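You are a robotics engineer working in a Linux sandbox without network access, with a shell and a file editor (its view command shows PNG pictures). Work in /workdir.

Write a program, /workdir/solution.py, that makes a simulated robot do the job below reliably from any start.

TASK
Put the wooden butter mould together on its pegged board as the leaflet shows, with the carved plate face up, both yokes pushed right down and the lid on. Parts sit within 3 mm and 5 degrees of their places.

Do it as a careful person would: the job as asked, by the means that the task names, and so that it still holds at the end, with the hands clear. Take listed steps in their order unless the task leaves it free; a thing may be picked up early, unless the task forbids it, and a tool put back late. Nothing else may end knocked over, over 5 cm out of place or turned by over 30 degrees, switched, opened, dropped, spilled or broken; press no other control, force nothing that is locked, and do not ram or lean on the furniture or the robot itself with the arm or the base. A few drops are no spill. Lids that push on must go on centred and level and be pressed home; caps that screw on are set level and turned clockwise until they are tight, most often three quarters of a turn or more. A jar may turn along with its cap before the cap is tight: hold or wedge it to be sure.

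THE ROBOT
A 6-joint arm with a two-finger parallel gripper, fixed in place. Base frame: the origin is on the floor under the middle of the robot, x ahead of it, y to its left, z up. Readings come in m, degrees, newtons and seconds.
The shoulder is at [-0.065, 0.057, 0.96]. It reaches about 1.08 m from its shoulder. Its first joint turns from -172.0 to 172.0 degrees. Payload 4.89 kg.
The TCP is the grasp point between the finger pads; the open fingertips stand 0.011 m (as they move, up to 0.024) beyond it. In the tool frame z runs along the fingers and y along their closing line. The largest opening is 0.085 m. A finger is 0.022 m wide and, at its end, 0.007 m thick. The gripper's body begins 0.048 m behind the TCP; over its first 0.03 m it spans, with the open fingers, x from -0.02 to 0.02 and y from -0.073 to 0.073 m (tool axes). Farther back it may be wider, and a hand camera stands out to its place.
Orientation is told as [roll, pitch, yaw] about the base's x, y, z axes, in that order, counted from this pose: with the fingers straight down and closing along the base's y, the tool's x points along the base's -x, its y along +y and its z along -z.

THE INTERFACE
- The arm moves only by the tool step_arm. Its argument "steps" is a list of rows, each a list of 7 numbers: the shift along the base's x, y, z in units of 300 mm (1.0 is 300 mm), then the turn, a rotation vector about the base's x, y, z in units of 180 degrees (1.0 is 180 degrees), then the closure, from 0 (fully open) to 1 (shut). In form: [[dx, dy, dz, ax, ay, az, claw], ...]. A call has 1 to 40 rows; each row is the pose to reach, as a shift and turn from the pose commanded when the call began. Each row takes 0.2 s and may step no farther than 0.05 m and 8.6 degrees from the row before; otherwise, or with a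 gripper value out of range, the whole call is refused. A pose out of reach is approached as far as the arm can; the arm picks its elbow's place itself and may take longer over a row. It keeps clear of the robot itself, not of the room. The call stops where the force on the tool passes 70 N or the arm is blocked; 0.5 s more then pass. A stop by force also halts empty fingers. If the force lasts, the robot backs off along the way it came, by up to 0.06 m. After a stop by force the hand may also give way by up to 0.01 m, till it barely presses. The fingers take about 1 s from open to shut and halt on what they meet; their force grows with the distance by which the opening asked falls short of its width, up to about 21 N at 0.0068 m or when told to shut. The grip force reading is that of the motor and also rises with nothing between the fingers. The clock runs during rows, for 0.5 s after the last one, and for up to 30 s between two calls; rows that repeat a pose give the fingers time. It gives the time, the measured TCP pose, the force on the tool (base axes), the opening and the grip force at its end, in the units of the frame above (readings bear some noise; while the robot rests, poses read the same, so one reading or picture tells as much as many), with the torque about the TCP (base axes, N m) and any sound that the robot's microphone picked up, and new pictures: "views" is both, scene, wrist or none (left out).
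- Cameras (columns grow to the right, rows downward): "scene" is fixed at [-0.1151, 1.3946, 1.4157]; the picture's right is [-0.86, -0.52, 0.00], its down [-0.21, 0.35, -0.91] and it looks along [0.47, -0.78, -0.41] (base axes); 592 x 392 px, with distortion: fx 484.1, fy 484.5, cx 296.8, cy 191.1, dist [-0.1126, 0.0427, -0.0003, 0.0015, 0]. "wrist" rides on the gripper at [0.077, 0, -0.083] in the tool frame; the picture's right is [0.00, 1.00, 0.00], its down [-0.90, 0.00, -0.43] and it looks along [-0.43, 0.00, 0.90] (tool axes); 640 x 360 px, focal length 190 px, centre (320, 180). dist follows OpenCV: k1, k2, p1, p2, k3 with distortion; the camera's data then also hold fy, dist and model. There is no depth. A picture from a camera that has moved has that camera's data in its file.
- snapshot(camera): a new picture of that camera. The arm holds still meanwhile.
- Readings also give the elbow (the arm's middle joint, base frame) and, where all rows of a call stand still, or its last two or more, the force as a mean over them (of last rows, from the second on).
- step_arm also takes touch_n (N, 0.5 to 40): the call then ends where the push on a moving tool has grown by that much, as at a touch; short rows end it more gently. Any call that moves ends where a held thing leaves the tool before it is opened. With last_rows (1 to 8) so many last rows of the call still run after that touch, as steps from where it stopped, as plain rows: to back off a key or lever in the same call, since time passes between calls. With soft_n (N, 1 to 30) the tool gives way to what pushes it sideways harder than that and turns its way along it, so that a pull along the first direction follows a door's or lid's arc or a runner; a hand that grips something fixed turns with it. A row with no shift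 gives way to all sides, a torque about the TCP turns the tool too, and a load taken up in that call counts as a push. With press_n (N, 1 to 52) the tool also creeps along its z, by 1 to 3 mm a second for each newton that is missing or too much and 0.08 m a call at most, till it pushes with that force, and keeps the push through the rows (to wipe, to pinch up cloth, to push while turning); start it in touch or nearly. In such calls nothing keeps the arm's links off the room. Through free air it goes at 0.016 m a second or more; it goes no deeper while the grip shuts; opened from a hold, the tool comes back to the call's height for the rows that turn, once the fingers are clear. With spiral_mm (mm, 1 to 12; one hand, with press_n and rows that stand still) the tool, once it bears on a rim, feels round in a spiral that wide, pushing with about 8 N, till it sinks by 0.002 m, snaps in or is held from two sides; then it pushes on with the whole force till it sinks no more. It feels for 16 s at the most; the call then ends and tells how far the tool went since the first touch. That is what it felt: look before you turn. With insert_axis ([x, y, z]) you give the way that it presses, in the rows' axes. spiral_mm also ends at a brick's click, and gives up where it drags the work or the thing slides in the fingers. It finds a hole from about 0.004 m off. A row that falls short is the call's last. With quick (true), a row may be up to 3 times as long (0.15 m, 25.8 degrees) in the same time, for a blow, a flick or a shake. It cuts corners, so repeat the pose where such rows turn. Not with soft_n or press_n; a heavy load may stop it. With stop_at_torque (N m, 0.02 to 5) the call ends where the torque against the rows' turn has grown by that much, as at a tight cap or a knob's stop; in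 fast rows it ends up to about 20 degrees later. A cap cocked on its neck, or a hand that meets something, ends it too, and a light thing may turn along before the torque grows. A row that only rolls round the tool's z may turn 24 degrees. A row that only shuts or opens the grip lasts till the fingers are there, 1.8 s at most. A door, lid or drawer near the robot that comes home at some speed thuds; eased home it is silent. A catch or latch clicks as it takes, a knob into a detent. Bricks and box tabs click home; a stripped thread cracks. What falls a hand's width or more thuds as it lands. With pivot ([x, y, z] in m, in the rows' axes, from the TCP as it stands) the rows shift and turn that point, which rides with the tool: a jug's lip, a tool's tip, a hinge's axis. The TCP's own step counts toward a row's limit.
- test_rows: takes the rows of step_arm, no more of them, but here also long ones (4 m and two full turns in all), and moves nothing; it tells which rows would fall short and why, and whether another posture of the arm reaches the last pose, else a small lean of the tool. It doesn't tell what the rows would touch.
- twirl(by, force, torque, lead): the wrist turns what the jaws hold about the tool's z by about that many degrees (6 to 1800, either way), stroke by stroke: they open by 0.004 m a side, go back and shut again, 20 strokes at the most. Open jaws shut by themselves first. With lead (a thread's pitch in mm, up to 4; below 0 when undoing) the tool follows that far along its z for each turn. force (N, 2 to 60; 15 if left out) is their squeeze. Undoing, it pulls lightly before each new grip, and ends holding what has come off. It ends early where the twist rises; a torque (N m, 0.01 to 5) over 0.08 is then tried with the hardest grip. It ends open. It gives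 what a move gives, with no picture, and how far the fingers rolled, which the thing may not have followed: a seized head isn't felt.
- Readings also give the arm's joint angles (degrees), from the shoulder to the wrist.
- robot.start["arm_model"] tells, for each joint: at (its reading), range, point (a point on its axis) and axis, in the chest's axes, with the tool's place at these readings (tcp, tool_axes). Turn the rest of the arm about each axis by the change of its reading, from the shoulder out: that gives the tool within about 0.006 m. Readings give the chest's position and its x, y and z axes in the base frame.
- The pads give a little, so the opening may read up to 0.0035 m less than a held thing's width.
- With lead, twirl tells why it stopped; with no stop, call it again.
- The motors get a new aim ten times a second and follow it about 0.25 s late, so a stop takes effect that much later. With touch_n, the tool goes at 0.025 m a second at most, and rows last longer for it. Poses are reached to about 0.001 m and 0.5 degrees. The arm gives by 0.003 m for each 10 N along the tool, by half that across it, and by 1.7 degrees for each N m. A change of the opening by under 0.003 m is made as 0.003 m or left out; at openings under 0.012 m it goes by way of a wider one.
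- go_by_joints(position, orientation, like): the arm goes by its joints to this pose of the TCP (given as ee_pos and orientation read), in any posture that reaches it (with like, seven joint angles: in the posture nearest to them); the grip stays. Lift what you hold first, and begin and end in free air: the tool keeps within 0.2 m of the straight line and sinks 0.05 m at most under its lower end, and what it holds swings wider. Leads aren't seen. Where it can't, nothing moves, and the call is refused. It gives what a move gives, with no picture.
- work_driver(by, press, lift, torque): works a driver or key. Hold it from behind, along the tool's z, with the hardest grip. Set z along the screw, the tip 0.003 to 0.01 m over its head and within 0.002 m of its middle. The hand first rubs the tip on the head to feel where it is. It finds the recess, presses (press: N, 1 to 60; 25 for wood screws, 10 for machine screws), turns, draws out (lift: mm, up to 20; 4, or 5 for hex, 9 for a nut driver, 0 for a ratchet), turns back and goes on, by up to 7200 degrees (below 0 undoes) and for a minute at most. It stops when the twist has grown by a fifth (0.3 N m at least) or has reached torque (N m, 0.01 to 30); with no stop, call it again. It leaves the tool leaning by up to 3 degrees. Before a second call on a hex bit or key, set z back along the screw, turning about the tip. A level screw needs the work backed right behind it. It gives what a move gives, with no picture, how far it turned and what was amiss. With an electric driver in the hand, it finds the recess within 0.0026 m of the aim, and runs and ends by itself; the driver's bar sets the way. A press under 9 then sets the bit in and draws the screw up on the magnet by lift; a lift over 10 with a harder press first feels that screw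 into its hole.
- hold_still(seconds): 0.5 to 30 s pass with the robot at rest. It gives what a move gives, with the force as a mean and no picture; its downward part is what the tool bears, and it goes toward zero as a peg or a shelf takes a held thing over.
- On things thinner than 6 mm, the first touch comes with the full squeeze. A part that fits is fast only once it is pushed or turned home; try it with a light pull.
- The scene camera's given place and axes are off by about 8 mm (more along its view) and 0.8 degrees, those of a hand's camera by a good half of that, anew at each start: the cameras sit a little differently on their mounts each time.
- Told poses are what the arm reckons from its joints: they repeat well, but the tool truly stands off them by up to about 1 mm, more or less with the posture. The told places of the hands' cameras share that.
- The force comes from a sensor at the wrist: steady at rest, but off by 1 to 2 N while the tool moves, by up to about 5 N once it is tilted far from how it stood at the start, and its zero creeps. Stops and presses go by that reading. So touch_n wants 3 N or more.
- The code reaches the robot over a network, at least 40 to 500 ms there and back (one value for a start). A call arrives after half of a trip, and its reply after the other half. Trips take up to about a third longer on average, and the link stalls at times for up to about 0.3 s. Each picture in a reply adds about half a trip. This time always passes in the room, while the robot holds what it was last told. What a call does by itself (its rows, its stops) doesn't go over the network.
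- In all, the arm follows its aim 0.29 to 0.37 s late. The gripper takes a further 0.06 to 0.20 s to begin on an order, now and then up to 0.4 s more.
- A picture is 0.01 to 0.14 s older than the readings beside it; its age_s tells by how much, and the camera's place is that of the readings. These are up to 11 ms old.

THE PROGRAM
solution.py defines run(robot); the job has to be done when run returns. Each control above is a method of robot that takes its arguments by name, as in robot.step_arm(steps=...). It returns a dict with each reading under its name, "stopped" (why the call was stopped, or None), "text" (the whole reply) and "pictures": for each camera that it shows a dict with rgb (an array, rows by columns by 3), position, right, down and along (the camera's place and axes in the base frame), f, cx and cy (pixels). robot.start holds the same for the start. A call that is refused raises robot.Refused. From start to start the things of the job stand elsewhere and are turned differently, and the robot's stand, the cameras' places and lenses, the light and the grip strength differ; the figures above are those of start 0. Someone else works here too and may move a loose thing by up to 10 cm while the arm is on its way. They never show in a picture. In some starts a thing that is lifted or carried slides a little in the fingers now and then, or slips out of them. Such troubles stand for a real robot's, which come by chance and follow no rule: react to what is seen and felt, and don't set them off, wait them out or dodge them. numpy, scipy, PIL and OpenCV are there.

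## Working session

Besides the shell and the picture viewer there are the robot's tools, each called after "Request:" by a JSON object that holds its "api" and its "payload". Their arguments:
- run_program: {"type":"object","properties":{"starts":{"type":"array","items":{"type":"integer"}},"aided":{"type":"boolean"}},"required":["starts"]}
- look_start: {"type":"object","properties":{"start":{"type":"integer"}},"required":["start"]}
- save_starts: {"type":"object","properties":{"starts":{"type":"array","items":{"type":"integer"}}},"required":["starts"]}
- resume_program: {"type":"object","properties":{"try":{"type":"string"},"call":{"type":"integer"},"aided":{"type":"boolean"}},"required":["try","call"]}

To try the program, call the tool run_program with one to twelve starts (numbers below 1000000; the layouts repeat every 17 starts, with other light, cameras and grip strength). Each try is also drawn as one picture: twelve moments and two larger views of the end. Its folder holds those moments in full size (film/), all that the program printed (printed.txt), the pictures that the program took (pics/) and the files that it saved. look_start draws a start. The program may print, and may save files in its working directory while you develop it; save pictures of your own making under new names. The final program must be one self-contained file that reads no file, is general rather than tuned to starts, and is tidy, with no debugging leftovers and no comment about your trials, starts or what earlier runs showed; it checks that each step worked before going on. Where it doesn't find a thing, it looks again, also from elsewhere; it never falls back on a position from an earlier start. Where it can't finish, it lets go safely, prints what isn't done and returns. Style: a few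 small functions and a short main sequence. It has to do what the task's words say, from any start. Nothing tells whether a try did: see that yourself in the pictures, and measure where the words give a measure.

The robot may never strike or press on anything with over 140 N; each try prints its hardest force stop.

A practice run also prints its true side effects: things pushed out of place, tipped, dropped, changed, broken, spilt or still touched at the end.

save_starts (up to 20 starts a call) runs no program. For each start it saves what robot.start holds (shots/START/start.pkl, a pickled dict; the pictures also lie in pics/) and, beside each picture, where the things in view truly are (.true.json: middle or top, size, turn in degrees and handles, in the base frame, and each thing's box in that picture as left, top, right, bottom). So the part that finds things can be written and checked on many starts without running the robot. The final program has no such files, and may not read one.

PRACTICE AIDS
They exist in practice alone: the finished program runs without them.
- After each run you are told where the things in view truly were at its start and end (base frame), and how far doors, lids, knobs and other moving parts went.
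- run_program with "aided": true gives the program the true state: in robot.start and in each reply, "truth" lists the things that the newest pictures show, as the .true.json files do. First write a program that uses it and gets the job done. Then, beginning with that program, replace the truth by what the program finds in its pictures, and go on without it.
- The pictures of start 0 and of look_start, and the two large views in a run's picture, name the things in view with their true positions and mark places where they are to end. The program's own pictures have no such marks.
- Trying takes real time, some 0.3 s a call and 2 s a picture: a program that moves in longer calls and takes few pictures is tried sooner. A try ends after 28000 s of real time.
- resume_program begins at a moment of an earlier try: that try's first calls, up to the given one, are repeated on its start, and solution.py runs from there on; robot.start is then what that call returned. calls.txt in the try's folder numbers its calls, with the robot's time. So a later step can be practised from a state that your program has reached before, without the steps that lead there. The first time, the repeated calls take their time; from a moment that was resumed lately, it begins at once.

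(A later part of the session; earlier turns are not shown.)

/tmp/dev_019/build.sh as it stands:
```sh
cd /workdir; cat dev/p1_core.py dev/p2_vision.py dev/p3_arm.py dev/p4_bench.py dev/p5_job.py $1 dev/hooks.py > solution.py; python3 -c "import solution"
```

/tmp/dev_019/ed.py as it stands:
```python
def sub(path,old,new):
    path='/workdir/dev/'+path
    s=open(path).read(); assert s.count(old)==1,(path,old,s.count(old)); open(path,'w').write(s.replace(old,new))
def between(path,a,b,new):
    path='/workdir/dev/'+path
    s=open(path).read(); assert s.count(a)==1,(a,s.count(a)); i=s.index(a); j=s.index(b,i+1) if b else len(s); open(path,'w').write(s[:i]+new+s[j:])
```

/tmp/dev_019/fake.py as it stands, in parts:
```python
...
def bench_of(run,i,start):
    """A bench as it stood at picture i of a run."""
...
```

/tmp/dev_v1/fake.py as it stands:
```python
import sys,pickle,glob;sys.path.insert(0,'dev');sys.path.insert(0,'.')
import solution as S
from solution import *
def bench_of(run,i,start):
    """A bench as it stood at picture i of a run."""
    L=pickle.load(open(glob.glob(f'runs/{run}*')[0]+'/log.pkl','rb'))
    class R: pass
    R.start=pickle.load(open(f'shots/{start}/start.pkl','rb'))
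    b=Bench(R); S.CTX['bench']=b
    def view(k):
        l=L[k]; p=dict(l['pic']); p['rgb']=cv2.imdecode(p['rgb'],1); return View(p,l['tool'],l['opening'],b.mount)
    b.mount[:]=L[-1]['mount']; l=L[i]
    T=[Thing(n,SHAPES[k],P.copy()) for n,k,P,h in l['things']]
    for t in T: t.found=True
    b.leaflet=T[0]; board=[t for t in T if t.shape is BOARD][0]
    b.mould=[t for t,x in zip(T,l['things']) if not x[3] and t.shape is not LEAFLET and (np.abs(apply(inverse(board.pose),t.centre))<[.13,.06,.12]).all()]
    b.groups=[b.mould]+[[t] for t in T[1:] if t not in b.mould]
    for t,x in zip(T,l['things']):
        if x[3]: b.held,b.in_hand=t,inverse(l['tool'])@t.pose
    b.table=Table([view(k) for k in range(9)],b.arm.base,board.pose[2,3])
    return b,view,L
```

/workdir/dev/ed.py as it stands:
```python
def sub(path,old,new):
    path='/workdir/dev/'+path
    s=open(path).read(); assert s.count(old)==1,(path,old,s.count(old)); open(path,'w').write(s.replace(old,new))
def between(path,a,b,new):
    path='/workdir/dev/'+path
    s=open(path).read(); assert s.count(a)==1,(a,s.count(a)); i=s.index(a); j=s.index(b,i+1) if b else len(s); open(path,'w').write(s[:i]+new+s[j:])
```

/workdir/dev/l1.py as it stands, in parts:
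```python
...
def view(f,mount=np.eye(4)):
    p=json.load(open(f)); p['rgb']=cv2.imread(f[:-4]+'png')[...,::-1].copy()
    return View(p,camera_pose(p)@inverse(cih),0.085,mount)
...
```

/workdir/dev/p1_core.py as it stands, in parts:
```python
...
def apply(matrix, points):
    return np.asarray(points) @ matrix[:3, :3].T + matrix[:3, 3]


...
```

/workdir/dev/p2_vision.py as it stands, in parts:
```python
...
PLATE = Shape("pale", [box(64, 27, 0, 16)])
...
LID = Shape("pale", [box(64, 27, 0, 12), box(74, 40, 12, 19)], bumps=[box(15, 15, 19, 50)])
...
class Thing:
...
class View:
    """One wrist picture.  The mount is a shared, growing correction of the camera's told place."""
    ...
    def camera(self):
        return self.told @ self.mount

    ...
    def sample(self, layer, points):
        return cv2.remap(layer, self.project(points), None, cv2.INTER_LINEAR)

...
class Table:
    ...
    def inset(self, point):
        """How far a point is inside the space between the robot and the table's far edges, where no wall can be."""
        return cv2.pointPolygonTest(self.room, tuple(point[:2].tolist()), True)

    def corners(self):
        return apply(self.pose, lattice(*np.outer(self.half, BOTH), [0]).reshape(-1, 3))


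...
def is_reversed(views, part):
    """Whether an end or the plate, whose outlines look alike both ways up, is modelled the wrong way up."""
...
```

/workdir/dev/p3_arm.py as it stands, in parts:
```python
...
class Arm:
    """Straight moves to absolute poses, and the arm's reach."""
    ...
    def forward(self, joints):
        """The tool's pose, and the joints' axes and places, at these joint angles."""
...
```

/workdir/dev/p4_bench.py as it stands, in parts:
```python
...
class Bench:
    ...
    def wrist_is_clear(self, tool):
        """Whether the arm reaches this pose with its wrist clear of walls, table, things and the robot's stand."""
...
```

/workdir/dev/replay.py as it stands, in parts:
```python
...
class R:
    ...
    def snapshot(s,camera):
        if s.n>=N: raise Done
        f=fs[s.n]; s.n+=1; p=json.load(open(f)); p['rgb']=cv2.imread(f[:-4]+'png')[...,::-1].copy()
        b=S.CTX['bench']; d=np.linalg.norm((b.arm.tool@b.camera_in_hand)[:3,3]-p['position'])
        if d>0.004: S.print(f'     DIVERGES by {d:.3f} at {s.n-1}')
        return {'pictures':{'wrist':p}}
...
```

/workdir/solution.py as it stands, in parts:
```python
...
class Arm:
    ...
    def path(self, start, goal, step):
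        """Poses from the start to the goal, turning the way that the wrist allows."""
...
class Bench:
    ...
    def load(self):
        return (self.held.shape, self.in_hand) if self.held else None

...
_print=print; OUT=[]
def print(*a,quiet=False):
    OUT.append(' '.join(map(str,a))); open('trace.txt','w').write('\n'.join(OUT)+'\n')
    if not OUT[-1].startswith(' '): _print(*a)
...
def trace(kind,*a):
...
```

Request:
{"api": "run_program", "payload": {"starts": [1], "aided": true}}

```text
start 1: the program ran to its end; ended at 279 s after 123 calls; force stops 0; side effects: none; picture: runs/033_start1/film.png
truly, at the start (base frame, m): mould board middle [0.564, 0.219, 0.755], turned -11.0 degrees; carved plate middle [0.658, -0.104, 0.748], turned 38.0 degrees; long mould side middle [0.683, 0.532, 0.786], turned -89.0 degrees; short mould end middle [0.684, 0.066, 0.781], turned -103.0 degrees; locking yoke middle [0.812, 0.592, 0.759], turned -1.0 degrees; long mould side middle [0.741, 0.533, 0.786], turned 91.0 degrees; short mould end middle [0.671, 0.01, 0.781], turned -103.0 degrees; locking yoke middle [0.563, 0.41, 0.759], turned -159.0 degrees; mould lid middle [0.38, -0.006, 0.765], turned -110.0 degrees; long draining holder middle [0.712, 0.532, 0.751], turned -89.0 degrees; short draining holder middle [0.677, 0.038, 0.751], turned -103.0 degrees
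truly, at the end (base frame, m): mould board middle [0.564, 0.219, 0.755], turned -11.0 degrees; carved plate middle [0.658, -0.104, 0.748], turned 38.0 degrees; long mould side middle [0.683, 0.532, 0.786], turned -89.0 degrees; short mould end middle [0.684, 0.066, 0.781], turned -103.0 degrees; locking yoke middle [0.812, 0.592, 0.759], turned -1.0 degrees; long mould side middle [0.741, 0.533, 0.786], turned 91.0 degrees; short mould end middle [0.671, 0.01, 0.781], turned -103.0 degrees; locking yoke middle [0.563, 0.41, 0.759], turned -159.0 degrees; mould lid middle [0.36, 0.551, 0.765], turned 62.0 degrees; long draining holder middle [0.712, 0.532, 0.751], turned -89.0 degrees
up [ 0.         -0.93969262 -0.34202014]
FLIPPED; calls 50
HOLDING lid
True
calls 123 pictures 37 robot time 279.2 cpu 24
```

```bash
cd /workdir; grep -e rearr -e drag -e HUNT -e FLIP -e Setb $(ls -d runs/* | tail -1)/trace.txt | cut -c1-110
```

```text
FLIPPED; calls 50
     HUNTED [27] lid 0.89 at [353.0, 536.0, 766.0] up [-0.0, 0.74, -0.67] off 0.9
     rearrange lid [0. 1. 0.] [1. 0. 0.] [0.35 0.55]
     rearrange lid [1. 0. 0.] [0. 0. 1.] [0.36 0.45]
```

```bash
cd /workdir; python3 dev/show.py 032_start1 30,31 1.5 2 140,0,500,300
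```

```text
(no output)
```

View /workdir/m0.png

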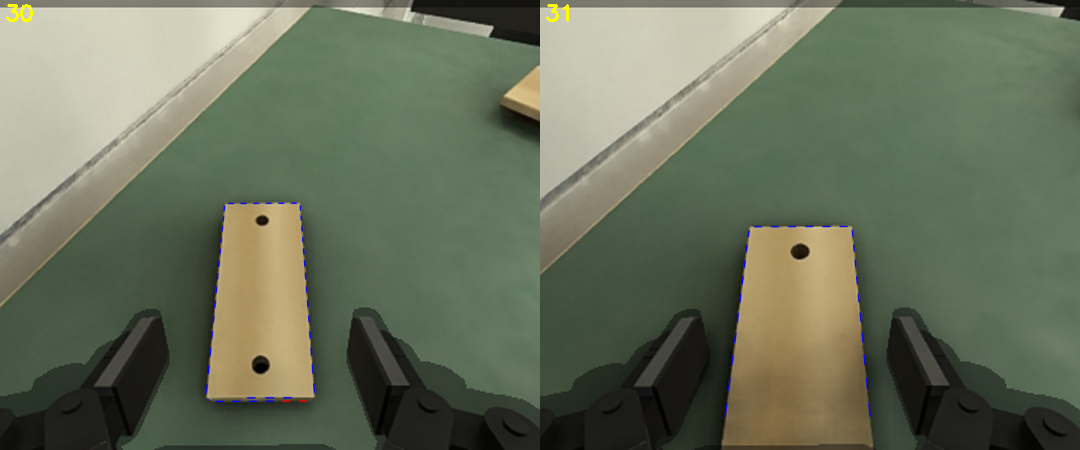

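```bash
cd /workdir; python3 - <<'EOF'
import sys; sys.path.insert(0,'dev')
from ed import *
between('p2_vision.py','    shades = view.sample(view.image, face)','    return carved','''    shades = view.sample(view.image, face)[..., 1] + 1
    shades = (shades / cv2.morphologyEx(shades, cv2.MORPH_CLOSE, np.ones((13, 13))))[view.sample(view.clear, face) > 0.9]
    if abs(slant) < 0.4 or len(shades) < 800:
        return False
    carved = np.percentile(shades, 6) < 0.83
    trace("carving", round(np.percentile(shades, 6), 2), round(slant, 2))
''')
EOF
sh dev/build.sh; cat > /tmp/a.py <<'EOF'
import sys,pickle,glob;sys.path.insert(0,'.')
from solution import *
import solution as S
R=[]
S.trace=lambda k,*a: R.append((a[0],a[1],cur))
for f in sorted(glob.glob('runs/0[123]*/log.pkl')):
    if '028_start6' in f: continue
    L=pickle.load(open(f,'rb'))
    for i,l in enumerate(L):
        if l['held']: continue
        for ts,q in l['fits']:
            if ts[0][0]=='plate' and q>0.8 and len(ts)==1 and i>14 and ts[0][2][2,3]<0.76 and not ('032' in f and i<20):
                p=dict(l['pic']); p['rgb']=cv2.imdecode(p['rgb'],1); v=View(p,l['tool'],l['opening'],L[-1]['mount'])
                t=Thing('plate',PLATE,ts[0][2]); cur=(f[5:-8],i)
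                if np.linalg.norm(t.centre-v.camera[:3,3])<0.3: is_reversed([v],t)
A=[r for r in R if '032' in r[2][0]]; B=[r for r in R if '032' not in r[2][0]]
S._print('plain',len(A),sorted(round(float(r[0]),2) for r in A)[:6]); S._print('carved',len(B),[(round(float(r[0]),2),r[2]) for r in sorted(B,key=lambda r:-r[0])[:6]])
EOF
python3 /tmp/a.py
```

```text
plain 18 [0.95, 0.95, 0.95, 0.95, 0.96, 0.96]
carved 155 [(0.66, ('020_start0', 49)), (0.65, ('020_start2', 38)), (0.65, ('020_start2', 42)), (0.65, ('030_start9', 26)), (0.65, ('030_start9', 26)), (0.65, ('030_start9', 30))]
```

```bash
cd /workdir; python3 - <<'EOF'
import sys; sys.path.insert(0,'dev')
from ed import *
between('p2_vision.py','    shades = view.sample(view.image, face)','    return carved','''    shades, clear = view.sample(view.image, face)[..., 1] + 1, view.sample(view.clear, face) > 0.9
    if abs(slant) < 0.4 or clear.sum() < 800:
        return False
    contrast = shades / cv2.morphologyEx(shades, cv2.MORPH_CLOSE, np.ones((13, 13)))
    carved = np.percentile(contrast[clear], 6) < 0.8
    trace("carving", round(np.percentile(contrast[clear], 6), 2), round(slant, 2))
''')
EOF
sh dev/build.sh; cat dev/flip.py >> solution.py; cat >> solution.py <<'EOF'
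_r0=_run
def _run(robot):
    global WHAT
    WHAT=PLATE; _r0(robot)
    print('---'); WHAT=LID; _r0(Again(robot))
class Again:
    def __init__(s,r):
        s.r=r; p=r.snapshot(camera='wrist'); h=r.hold_still(seconds=0.5); s.start=dict(r.start,**{k:v for k,v in h.items() if k!='pictures'}); s.start['pictures']=p['pictures']
    def __getattr__(s,k): return getattr(s.r,k)
EOF
```

```text
(no output)
```

Request:
{"api": "run_program", "payload": {"starts": [5,9], "aided": true}}

```text
start 5: the program ran to its end; ended at 928 s after 453 calls; force stops 0; side effects: none; picture: runs/034_start5/film.png
truly, at the start (base frame, m): mould board middle [0.67, 0.144, 0.755], turned 4.0 degrees; carved plate middle [0.639, -0.298, 0.748], turned -166.0 degrees; long mould side middle [0.765, 0.396, 0.786], turned -80.0 degrees; short mould end middle [0.745, -0.04, 0.781], turned -92.0 degrees; locking yoke middle [0.629, 0.517, 0.759], turned 100.0 degrees; long mould side middle [0.822, 0.406, 0.786], turned 100.0 degrees; short mould end middle [0.743, -0.098, 0.781], turned -92.0 degrees; locking yoke middle [0.614, 0.334, 0.759], turned 78.0 degrees; mould lid middle [0.582, -0.102, 0.765], turned -9.0 degrees; short draining holder middle [0.744, -0.069, 0.751], turned -92.0 degrees; long draining holder middle [0.793, 0.401, 0.751], turned -80.0 degrees
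truly, at the end (base frame, m): mould board middle [0.67, 0.144, 0.755], turned 4.0 degrees; carved plate middle [0.41, 0.501, 0.748], turned 55.0 degrees; long mould side middle [0.765, 0.396, 0.786], turned -80.0 degrees; short mould end middle [0.745, -0.04, 0.781], turned -92.0 degrees; locking yoke middle [0.629, 0.517, 0.759], turned 100.0 degrees; long mould side middle [0.822, 0.406, 0.786], turned 100.0 degrees; short mould end middle [0.743, -0.098, 0.781], turned -92.0 degrees; locking yoke middle [0.614, 0.334, 0.759], turned 78.0 degrees; mould lid middle [0.43, 0.28, 0.765], turned 37.0 degrees; long draining holder middle [0.793, 0.401, 0.751], turned -80.0 degrees
True True
FLIPPED; calls 68
Setback: the arm stopped short (stopped in row 5: the held thing left the tool; the commanded pose is now the measured one).
HOLDING plate
True
---
up [ 0.         -0.93969262 -0.34202014]
FLIPPED; calls 239
Setback: the arm stopped short (stopped in row 19: the held thing left the tool; the commanded pose is now the measured one).
Setback: the arm stopped short (stopped in row 2: the held thing left the tool; the commanded pose is now the measured one).
Setback: the arm stopped short (stopped in row 3: the held thing left the tool; the commanded pose is now the measured one).
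Setback: the arm stopped short (stopped in row 4: the held thing left the tool; the commanded pose is now the measured one).
Setback: the arm stopped short (stopped in row 8: the held thing left the tool; the commanded pose is now the measured one).
HOLDING lid
True
calls 453 pictures 142 robot time 927.7 cpu 93

start 9: the program ran to its end; ended at 453 s after 199 calls; force stops 0; side effects: none; picture: runs/034_start9/film.png
truly, at the start (base frame, m): mould board middle [0.565, 0.237, 0.755], turned 160.0 degrees; carved plate middle [0.647, -0.228, 0.748], turned 173.0 degrees; long mould side middle [0.693, 0.558, 0.786], turned -93.0 degrees; short mould end middle [0.802, 0.059, 0.781], turned -130.0 degrees; locking yoke middle [0.428, 0.486, 0.759], turned 27.0 degrees; long mould side middle [0.75, 0.555, 0.786], turned 87.0 degrees; short mould end middle [0.765, 0.014, 0.781], turned -130.0 degrees; locking yoke middle [0.589, 0.508, 0.759], turned 11.0 degrees; mould lid middle [0.602, 0.03, 0.765], turned -3.0 degrees; long draining holder middle [0.721, 0.557, 0.751], turned -93.0 degrees
truly, at the end (base frame, m): mould board middle [0.565, 0.237, 0.755], turned 160.0 degrees; carved plate middle [0.661, -0.199, 0.748], turned -19.0 degrees; long mould side middle [0.693, 0.558, 0.786], turned -93.0 degrees; short mould end middle [0.802, 0.059, 0.781], turned -130.0 degrees; locking yoke middle [0.428, 0.486, 0.759], turned 27.0 degrees; long mould side middle [0.75, 0.555, 0.786], turned 87.0 degrees; short mould end middle [0.765, 0.014, 0.781], turned -130.0 degrees; locking yoke middle [0.589, 0.508, 0.759], turned 11.0 degrees; mould lid middle [0.56, -0.02, 0.766], turned -179.0 degrees; short draining holder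 middle [0.783, 0.036, 0.751], turned -130.0 degrees
True True
FLIPPED; calls 69
HOLDING plate
True
---
up [ 0.          0.93969262 -0.34202014]
FLIPPED; calls 193
Setback: the arm stopped short (stopped in row 5: the arm was blocked (forearm on something outside); the commanded pose is now the measured one).
Setback: the arm stopped short (stopped in row 5: the arm was blocked (forearm on something outside); the commanded pose is now the measured one).
Setback: the arm stopped short (stopped in row 5: the arm was blocked (forearm on something outside); the commanded pose is now the measured one).
Setback: the arm stopped short (stopped in row 5: the arm was blocked (forearm on something outside); the commanded pose is now the measured one).
Setback: the arm stopped short (stopped in row 5: the arm was blocked (forearm on something outside); the commanded pose is now the measured one).
Setback: the arm stopped short (stopped in row 5: the arm was blocked (forearm on something outside); the commanded pose is now the measured one).
False
calls 199 pictures 57 robot time 452.6 cpu 37
```

```bash
cd /workdir; for d in $(ls -d runs/* | tail -2); do grep -e rearr -e drag -e HUNT -e FLIP -e Setb -e HOLD -e carving $d/trace.txt | cut -c1-100 | sed 's/  */ /g; s/\.0\([],]\)/\1/g' | tr '\n' '|'; echo; done
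```

```text
 rearrange plate [-0. -0. -1.] [1. 0. 0.] [0.41 0.49]| rearrange plate [1. 0. 0.] [0. 0. 1.] [ 0.61 -0.3 ]|FLIPPED; calls 68| carving 0.98 0.89| HUNTED [29] plate 0.88 at [610, -299, 748] up [-0, 0.01, -1] off 0.3| rearrange plate [-0. -0. -1.] [-1. -0. -0.] [0.41 0.49]| carving 0.98 -0.89| carving 0.97 -0.97|Setback: the arm stopped short (stopped in row 5: the held thing left the tool; the commanded pose i| carving 0.98 -0.9| HUNTED [40] plate 0.88 at [593, -294, 748] up [0, -0, -1] off 0.6| rearrange plate [-0. -0. -1.] [1. 0. 0.] [0.41 0.49]| carving 0.98 -0.96| carving 0.97 -0.99| rearrange plate [1. 0. 0.] [0. 0. 1.] [ 0.61 -0.3 ]| carving 0.51 0.91| carving 0.5 0.81|HOLDING plate|FLIPPED; calls 239| HUNTED [81] lid 0.90 at [422, 294, 767] up [0, 0.74, -0.67] off 0.8| rearrange lid [0. 1. 0.] [1. 0. 0.] [0.44 0.29]|Setback: the arm stopped short (stopped in row 19: the held thing left the tool; the commanded pose | HUNTED [93] lid 0.87 at [301, 342, 766] up [-0, -0.74, -0.67] off 1.0| rearrange lid [-0. -1. -0.] [1. 0. 0.] [0.42 0.29]|Setback: the arm stopped short (stopped in row 2: the held thing left the tool; the commanded pose i| HUNTED [105] lid 0.88 at [319, 355, 767] up [0, -0.75, -0.67] off 1.4| rearrange lid [-0. -1. -0.] [1. 0. 0.] [0.42 0.29]|Setback: the arm stopped short (stopped in row 3: the held thing left the tool; the commanded pose i| rearrange lid [-0. -1. -0.] [1. 0. 0.] [0.42 0.29]|Setback: the arm stopped short (stopped in row 4: the held thing left the tool; the commanded pose i| HUNTED [126] lid 0.92 at [429, 298, 781] up [-0, 1, 0] off 0.7| rearrange lid [0. 1. 0.] [1. 0. 0.] [0.44 0.29]|Setback: the arm stopped short (stopped in row 8: the held thing left the tool; the commanded pose i| HUNTED [138] lid 0.94 at [448, 251, 766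] up [0, 0, 1] off 1.4|HOLDING lid|
 rearrange plate [-0. -0. -1.] [-1. -0. -0.] [ 0.62 -0.2 ]| rearrange plate [-1. -0. -0.] [0. 0. 1.] [ 0.71 -0.2 ]|FLIPPED; calls 69| carving 0.98 0.91| HUNTED [29] plate 0.98 at [710, -200, 748] up [-0, 0, -1] off 1.3| rearrange plate [-0. -0. -1.] [1. 0. 0.] [ 0.6 -0.2]| carving 0.97 -0.91| carving 0.95 -0.98| rearrange plate [1. 0. 0.] [0. 0. 1.] [ 0.71 -0.2 ]| carving 0.5 0.88| carving 0.49 0.96| carving 0.52 0.89| carving 0.5 0.79|HOLDING plate|FLIPPED; calls 193|Setback: the arm stopped short (stopped in row 5: the arm was blocked (forearm on something outside)|Setback: the arm stopped short (stopped in row 5: the arm was blocked (forearm on something outside)|Setback: the arm stopped short (stopped in row 5: the arm was blocked (forearm on something outside)|Setback: the arm stopped short (stopped in row 5: the arm was blocked (forearm on something outside)|Setback: the arm stopped short (stopped in row 5: the arm was blocked (forearm on something outside)|Setback: the arm stopped short (stopped in row 5: the arm was blocked (forearm on something outside)|
```

```bash
cd /workdir; python3 - <<'EOF'
import pickle
C=pickle.load(open('runs/034_start9/calls.pkl','rb'))
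for n,k,kw,rows,text in C[-12:-2]:
    d=dict(l.split(': ',1) for l in text.split('\n') if ': ' in l)
    print(n,rows,d.get('ee_pos'),d.get('orientation'),d.get('joint angles'),d.get('elbow'),'BLOCK' if 'blocked' in text else '')
EOF
tail -22 runs/034_start9/trace.txt | cut -c1-150 | head -12
```

```text
187 22 [0.5766, -0.0245, 0.9615] [54.4, -13.5, 8.8] [-37.4, 18.1, 0.0, 102.6, 79.7, 48.6, -69.2] [0.169, -0.074, 1.3639] 
188 19 [0.5606, -0.0433, 0.8289] [-0.6, -59.6, 90.6] [-40.6, 31.4, 0.0, 107.9, 91.4, 49.0, -149.7] [0.2332, -0.1389, 1.323] 
190 2 [0.5601, -0.0422, 0.8105] [-0.6, -59.6, 90.6] [-40.5, 33.3, 0.0, 108.5, 93.9, 48.9, -149.7] [0.242, -0.147, 1.3148] 
191 15 [0.5604, -0.0428, 0.7732] [-0.6, -59.6, 90.6] [-40.6, 37.7, 0.0, 108.7, 98.5, 49.0, -149.7] [0.262, -0.1641, 1.2961] 
192 3 [0.5604, -0.0428, 0.773] [-0.6, -59.7, 90.6] [-40.6, 37.7, 0.0, 108.7, 98.5, 48.9, -149.7] [0.262, -0.1641, 1.2961] 
193 6 [0.56, -0.0814, 0.7956] [-0.6, -59.7, 90.6] [-43.6, 36.6, 0.0, 104.9, 91.9, 51.2, -152.3] [0.248, -0.1701, 1.3011] 
194 7 [0.5569, -0.0806, 0.8036] [0.2, -60.0, 90.2] [-43.6, 35.8, 0.0, 104.8, 90.3, 51.5, -152.6] [0.2449, -0.167, 1.304] BLOCK
195 7 [0.5537, -0.079, 0.8109] [1.1, -60.4, 89.7] [-43.7, 35.0, 0.0, 104.9, 88.9, 51.8, -152.8] [0.2409, -0.163, 1.3078] BLOCK
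196 7 [0.55, -0.0775, 0.8183] [2.4, -60.9, 89.0] [-43.7, 34.4, 0.0, 104.6, 87.0, 52.2, -153.1] [0.238, -0.161, 1.3111] BLOCK
197 7 [0.5469, -0.0755, 0.8257] [3.7, -61.3, 88.3] [-43.6, 33.8, 0.0, 104.4, 85.3, 52.5, -153.3] [0.236, -0.1581, 1.3129] BLOCK
  [55] fit lidx1 0.99 at [600.8, 30.0, 740.3] yaw 177.22 up [0.0, 0.0, 1.0]
up [ 0.          0.93969262 -0.34202014]
  [56] fit lidx1 0.82 at [560.2, 8.4, 833.3] yaw 0.09 up [0.01, 0.94, -0.34]
  [56] fit lidx1 0.85 at [560.4, 9.4, 833.0] yaw 0.07 up [0.0, 0.94, -0.34]
  [56] fit lidx1 0.87 at [560.3, 9.2, 833.0] yaw 0.07 up [0.0, 0.94, -0.34]
     slid 0.82 0.85 0.87 [0. 0. 0. 0. 0. 0.]
     in hand [-29.24, -0.21, 42.32] [50.19, 0.0, 89.95]
FLIPPED; calls 193
  !! call 194 ['the forearm leant on something, up to 67 N', 'hardest press of base, trunk or arm so far: 67 N', 'stops so far: 1', 'stopped in row 5:
Setback: the arm stopped short (stopped in row 5: the arm was blocked (forearm on something outside); the commanded pose is now the measured one).
  !! call 195 ['the forearm leant on something, up to 64 N', 'hardest press of base, trunk or arm so far: 67 N', 'stops so far: 2', 'stopped in row 5:
Setback: the arm stopped short (stopped in row 5: the arm was blocked (forearm on something outside); the commanded pose is now the measured one).
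```

View /workdir/runs/034_start9/film.png

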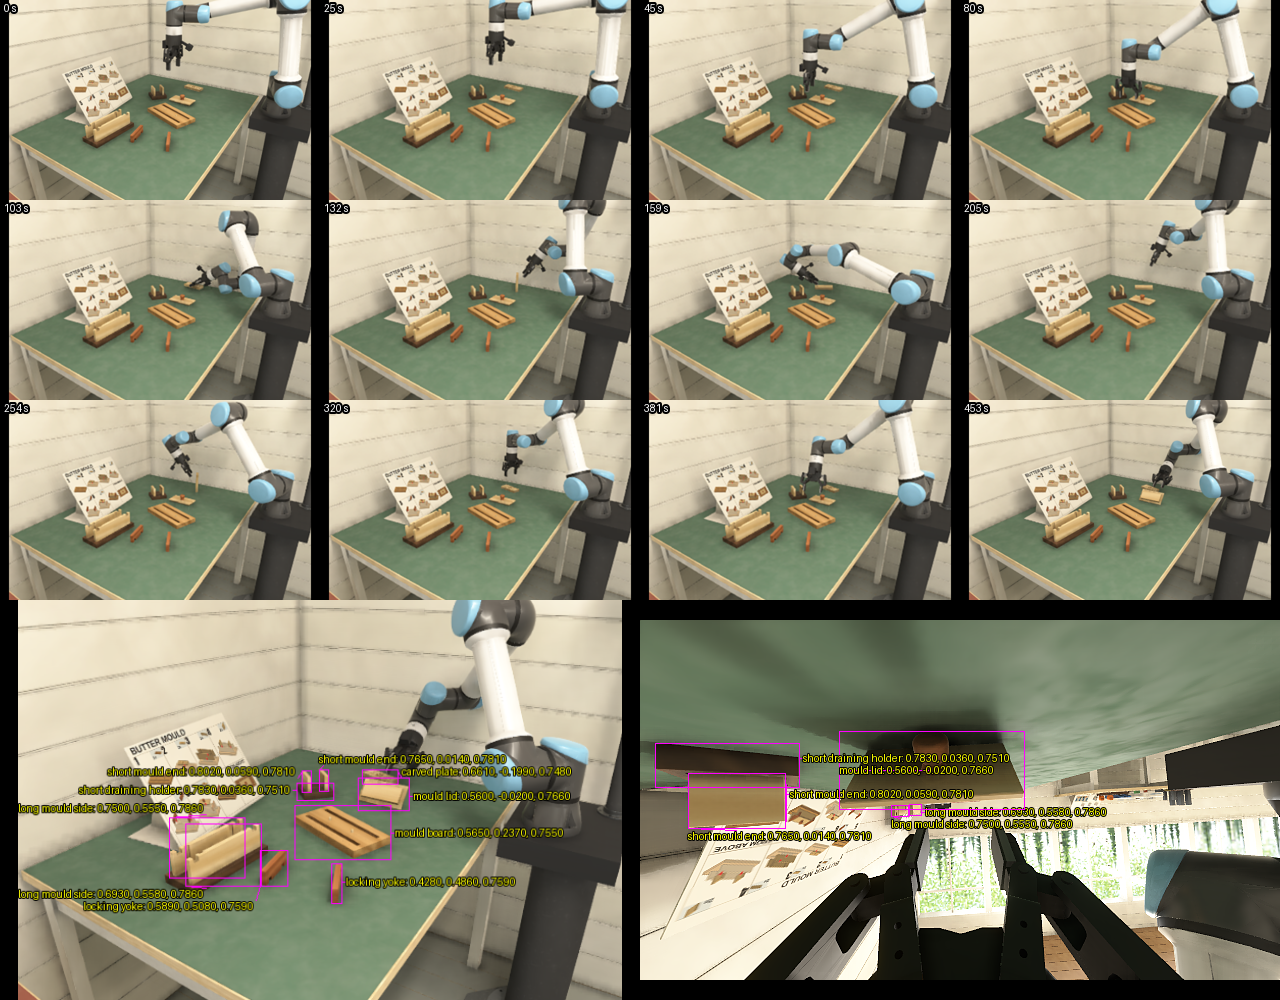

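```bash
cd /workdir; cat > /tmp/a.py <<'EOF'
import sys;sys.path.insert(0,'dev')
from fake import *
b,view,L=bench_of('034_start9',20,9)
S._print(np.round(b.table.corners(),3).tolist())
for j in ([-40.6,37.7,108.7,98.5,48.9,-149.7],[-43.6,36.6,104.9,91.9,51.2,-152.3],[-43.6,35.8,104.8,90.3,51.5,-152.6],[-43.6,33.8,104.4,85.3,52.5,-153.3]):
    T,ax,pts=b.arm.forward(np.array(j)); W=np.vstack([pts[2:],apply(T,[0,0,-0.24])])
    S._print(np.round(W,3).tolist(),[round(b.table.inset(p),3) for p in W],b.wrist_is_clear(T))
S._print(np.round(ax,2).tolist())
# margins in all recorded natural runs
import glob
out=[]
for f in sorted(glob.glob('runs/02[7-9]*/calls.pkl')+glob.glob('runs/03*/calls.pkl')+glob.glob('runs/019*/calls.pkl')):
    r=f.split('/')[1]; st=int(r.split('start')[1])%17
    try: b,view,L=bench_of(r,16,st)
    except Exception: continue
    if '029' in r: continue
    m=[]
    for n,k,kw,rows,text in pickle.load(open(f,'rb')):
        j=[l for l in text.split('\n') if l.startswith('joint angles')]
        if j and n>9:
            T,ax,pts=b.arm.forward(np.array(eval(j[0].split(': ')[1]))[Arm.JOINTS]); m.append(min(b.table.inset(p) for p in pts[3:]))
    out.append((r[:3]+r[9:],round(min(m),3)))
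S._print(out)
EOF
python3 /tmp/a.py
```

```text
[[0.22, -0.34, 0.74], [0.22, 0.84, 0.74], [1.12, -0.34, 0.74], [1.12, 0.84, 0.74]]
[[0.262, -0.164, 1.296], [0.427, -0.305, 0.97], [0.509, -0.209, 0.97], [0.561, -0.166, 0.845], [0.56, -0.251, 0.894]] [0.176, 0.035, 0.131, 0.174, 0.089] False
[[0.248, -0.17, 1.301], [0.425, -0.338, 0.994], [0.513, -0.246, 0.994], [0.56, -0.205, 0.868], [0.56, -0.289, 0.917]] [0.17, 0.002, 0.094, 0.135, 0.051] False
[[0.245, -0.166, 1.305], [0.425, -0.338, 1.002], [0.513, -0.246, 1.002], [0.558, -0.204, 0.875], [0.559, -0.288, 0.924]] [0.174, 0.002, 0.094, 0.136, 0.052] False
[[0.236, -0.158, 1.313], [0.425, -0.338, 1.021], [0.513, -0.246, 1.021], [0.553, -0.2, 0.893], [0.557, -0.286, 0.94]] [0.181, 0.002, 0.094, 0.14, 0.054] False
[[0.0, 0.0, 1.0], [0.69, 0.72, 0.0], [0.69, 0.72, 0.0], [-0.69, -0.72, -0.0], [-0.44, 0.42, 0.8], [-0.04, 0.88, -0.48]]
[('01929', 0.197), ('01930', 0.1), ('01932', 0.092), ('01933', 0.079), ('01942', 0.206), ('02749', 0.094), ('02750', 0.073), ('02751', 0.073), ('02752', 0.157), ('02754', 0.174), ('0281', 0.157), ('0282', 0.096), ('0283', 0.066), ('0285', 0.107), ('0288', 0.207), ('03010', 0.086), ('03011', 0.044), ('03012', 0.166), ('03013', 0.081), ('0306', 0.123), ('0309', 0.06), ('03114', 0.075), ('03115', 0.098), ('03116', 0.08), ('0313', 0.138), ('0321', 0.066), ('0331', 0.158), ('0345', 0.06), ('0349', 0.001)]
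```

```bash
cd /workdir && ls dev && wc -l dev/p*.py && cat dev/p3_arm.py
```

```text
base.py
brief.sh
build.sh
cal5.pkl
collect.py
drops.sh
ed.py
exp1.py
fake.py
final.sh
final_v1.py
final_v2.py
flip.py
g1.py
h1.py
hooks.py
l1.py
m1.py
m2.py
meas.py
mont.py
mos.py
moves.py
o1.py
odd.sh
p1.py
p1_core.py
p2_vision.py
p3_arm.py
p4_bench.py
p5_job.py
rec.sh
replay.py
resume.py
show.py
t1.py
t2.py
t3.py
t4.py
w1.py
wig.py
   12 dev/p1.py
  110 dev/p1_core.py
  550 dev/p2_vision.py
  156 dev/p3_arm.py
  257 dev/p4_bench.py
  521 dev/p5_job.py
 1606 total


# ---------------------------------------------------------------- the arm

class Arm:
    """Straight moves to absolute poses, and the arm's reach."""

    JOINTS = [0, 1, 3, 4, 5, 6]

    def __init__(self, robot):
        self.robot = robot
        model = robot.start["arm_model"]
        chest = pose(robot.start["chest position"], np.array(robot.start["chest axes"]).T)
        self.points = apply(chest, model["point"])[self.JOINTS]
        self.axes = np.array(model["axis"])[self.JOINTS] @ chest[:3, :3].T
        self.home_joints = np.array(model["at"])[self.JOINTS]
        self.limits = np.array(model["range"])[self.JOINTS] + [[5, -5], [5, -5], [14, -5], [5, -5], [5, -5], [4, -4]]
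        self.home = chest @ pose(model["tcp"], np.array(model["tool_axes"]).T)
        self.base, self.stand = self.points[0] * [1, 1, 0], self.points[0] - 0.16 * UP
        self.claw = 0.0
        self.read(robot.start)
        self.aim = self.tool

    def read(self, reply):
        self.reply = reply
        self.tool = pose(reply["ee_pos"], turn("xyz", reply["orientation"]) @ FINGERS_DOWN)
        self.joints = np.array(reply["joint angles"])[self.JOINTS]
        self.opening = reply["grip_width"]

    def outward(self, position):
        return unit((position - self.base) * [1, 1, 0])

    def forward(self, joints):
        """The tool's pose, and the joints' axes and places, at these joint angles."""
        motion, axes, points = np.eye(4), [], []
        for point, axis, angle in zip(self.points, self.axes, np.radians(joints - self.home_joints)):
            axes.append(motion[:3, :3] @ axis)
            points.append(apply(motion, point))
            rotation = cv2.Rodrigues(unit(axis) * angle)[0]
            motion = motion @ pose(point - rotation @ point, rotation)
        return motion @ self.home, np.array(axes), np.array(points)

    def solve(self, goal):
        """Joint angles for a tool pose, or None where it is out of easy reach."""
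        swing = heading(self.outward(goal[:3, 3])) - 12
        joints = np.array([swing, 25, 90, 115, 90, swing - lean_and_yaw(goal[:3, :3])[1]], float)
        for _ in range(20):
            tool, axes, points = self.forward(joints)
            error = difference(tool, goal)
            if np.abs(error).max() < 3e-4:
                joints[5] = wrapped(joints[5])
                inside = (joints > self.limits[:, 0]) & (joints < self.limits[:, 1])
                return joints if inside.all() and 25 < joints[4] < 155 else None
            rates = np.hstack([np.cross(axes, tool[:3, 3] - points), axes])
            change = np.degrees(np.linalg.solve(rates @ rates.T + 1e-4 * np.eye(6), rates @ error))
            joints += change * min(1, 25 / np.abs(change).max())
        return None

    def within_reach(self, goal):
        """The goal, drawn towards the middle of the arm's range as far as need be."""
        way = self.outward(goal[:3, 3]) * np.sign(0.55 - np.linalg.norm((goal[:3, 3] - self.base)[:2]))
        drawn = (pose(way * distance) @ goal for distance in np.arange(0, 0.3, 0.02))
        return next((p for p in drawn if self.solve(p) is not None), None)

    def path(self, start, goal, step):
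        """Poses from the start to the goal, turning the way that the wrist allows."""
        (lean0, yaw0), (lean1, yaw1) = lean_and_yaw(start[:3, :3]), lean_and_yaw(goal[:3, :3])
        swing = wrapped(heading(self.outward(goal[:3, 3])) - heading(self.outward(start[:3, 3])))
        twist = wrapped(yaw1 - yaw0)
        if abs(twist) + abs(swing) > 5:
            rolls = [self.solve(end) for end in (start, goal)]
            rolls = [self.joints[5] if joints is None else joints[5] for joints in rolls]
            twist += 360 * round((swing + rolls[0] - rolls[1] - twist) / 360)
        shift = goal[:3, 3] - start[:3, 3]
        angle = np.hypot(twist, np.degrees(np.linalg.norm(lean1 - lean0)))
        count = int(max(1, np.ceil(np.linalg.norm(shift) / step), np.ceil(angle / 7)))
        return [pose(start[:3, 3] + t * shift,
                     from_rotvec(lean0 + t * (lean1 - lean0)) @ tool_rotation(yaw0 + t * twist))
                for t in np.linspace(0, 1, count + 1)[1:]]

    def follow(self, poses, settle=1, **options):
        """Go through these poses.  Tells whether the arm got to the last one unhindered."""
        while poses:
            batch, poses = poses[:22], poses[22:]
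            rows = [[*(difference(self.aim, p) / np.repeat([0.3, np.pi], 3)).tolist(), self.claw] for p in batch]
            self.read(self.robot.step_arm(steps=rows + rows[-1:] * (0 if poses else settle), **options))
            line = unit(batch[-1][:3, 3] - self.aim[:3, 3])
            if "out of reach" in self.reply["text"] or (self.reply["stopped"] and "touch_n" not in options):
                self.aim = self.tool
                return False
            if self.reply["stopped"]:
                self.aim = pose(line * (line @ (self.tool[:3, 3] - batch[-1][:3, 3]))) @ batch[-1]
                return False
            self.aim = batch[-1]
        return True

    def go(self, poses, settle=1, **options):
        if not self.follow(poses, settle, **options):
            raise Trouble(f"the arm stopped short ({self.reply['stopped'] or 'out of reach'})")

    def move(self, goal, step=0.04, settle=1):
        self.go(self.path(self.aim, goal, step), settle)

    def feel(self, goal, force=5.0, step=0.005):
        """Go slowly towards the goal.  Tells whether the tool touched something."""
        touched = not self.follow(self.path(self.aim, goal, step), settle=0, touch_n=force)
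        if touched and "as was asked" not in (self.reply["stopped"] or ""):
            raise Trouble(f"the arm stopped short ({self.reply['stopped'] or 'out of reach'})")
        return touched

    def feel_round(self):
        """Press lightly and circle until the held part sinks.  Gives how far it sank."""
        height = self.tool[2, 3]
        self.read(self.robot.step_arm(steps=[[0.0] * 6 + [self.claw]] * 3, press_n=8, spiral_mm=4))
        self.aim = self.tool
        return height - self.tool[2, 3]

    def rub(self, shift):
        """Press down lightly and move sideways."""
        self.go(self.path(self.aim, pose(shift) @ self.aim, 0.01), press_n=5, insert_axis=[0, 0, -1])
        self.aim = self.tool

    def true_up(self, goal, tolerance):
        """Bring the tool's yaw within this many degrees of the goal's.  Tiny turns only work with a run-up."""
        bias = 0.0
        for attempt in range(8):
            error = np.degrees(difference(self.tool, goal)[5])
            trace("yaw", round(error, 2))
            if abs(error) < tolerance:
                return
            bias += 0.4 * error * (attempt > 0)
            self.go([pose(self.aim[:3, 3], turn("z", angle) @ goal[:3, :3])
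                     for angle in (bias + 1.5 * BOTH[attempt % 2], bias)])

    def land(self, goal, tip, run_up):
        """Bring this point of the tool exactly over its goal.  Tiny shifts only work with a run-up."""
        aim = pose(goal[:3, 3], self.aim[:3, :3])
        for attempt in range(7):
            error = (apply(goal, tip) - apply(self.tool, tip)) * [1, 1, 0]
            trace("creep", np.r_[error, difference(self.tool, goal)[3:]])
            if attempt and np.linalg.norm(error) < (0.2 + 0.03 * attempt) * MM:
                return
            aim = pose(error * (0, 0.9, 0.6)[min(attempt, 2)]) @ aim
            self.go([pose(run_up) @ aim, aim])

    def grip(self, opening):
        self.claw = float(np.clip(1 - opening / FULL_OPENING, 0, 1))
        self.follow([self.aim], settle=2)

    def retreat(self, distance):
        """Draw the hand back along its fingers, as far as the arm reaches."""
        steps = [backed_off(self.aim, d) for d in np.arange(distance, 0, -0.012)[::-1]]
        self.go([p for p in steps if self.solve(p) is not None], settle=2)
        if exceeds(difference(self.aim, self.tool), spread(1.3, 1.3, 1.3, 0.7, 0.7, 0.7)):
            trace("resync", np.round(difference(self.aim, self.tool) / spread(1, 1, 1, 1, 1, 1), 1))
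            self.aim = self.tool
```

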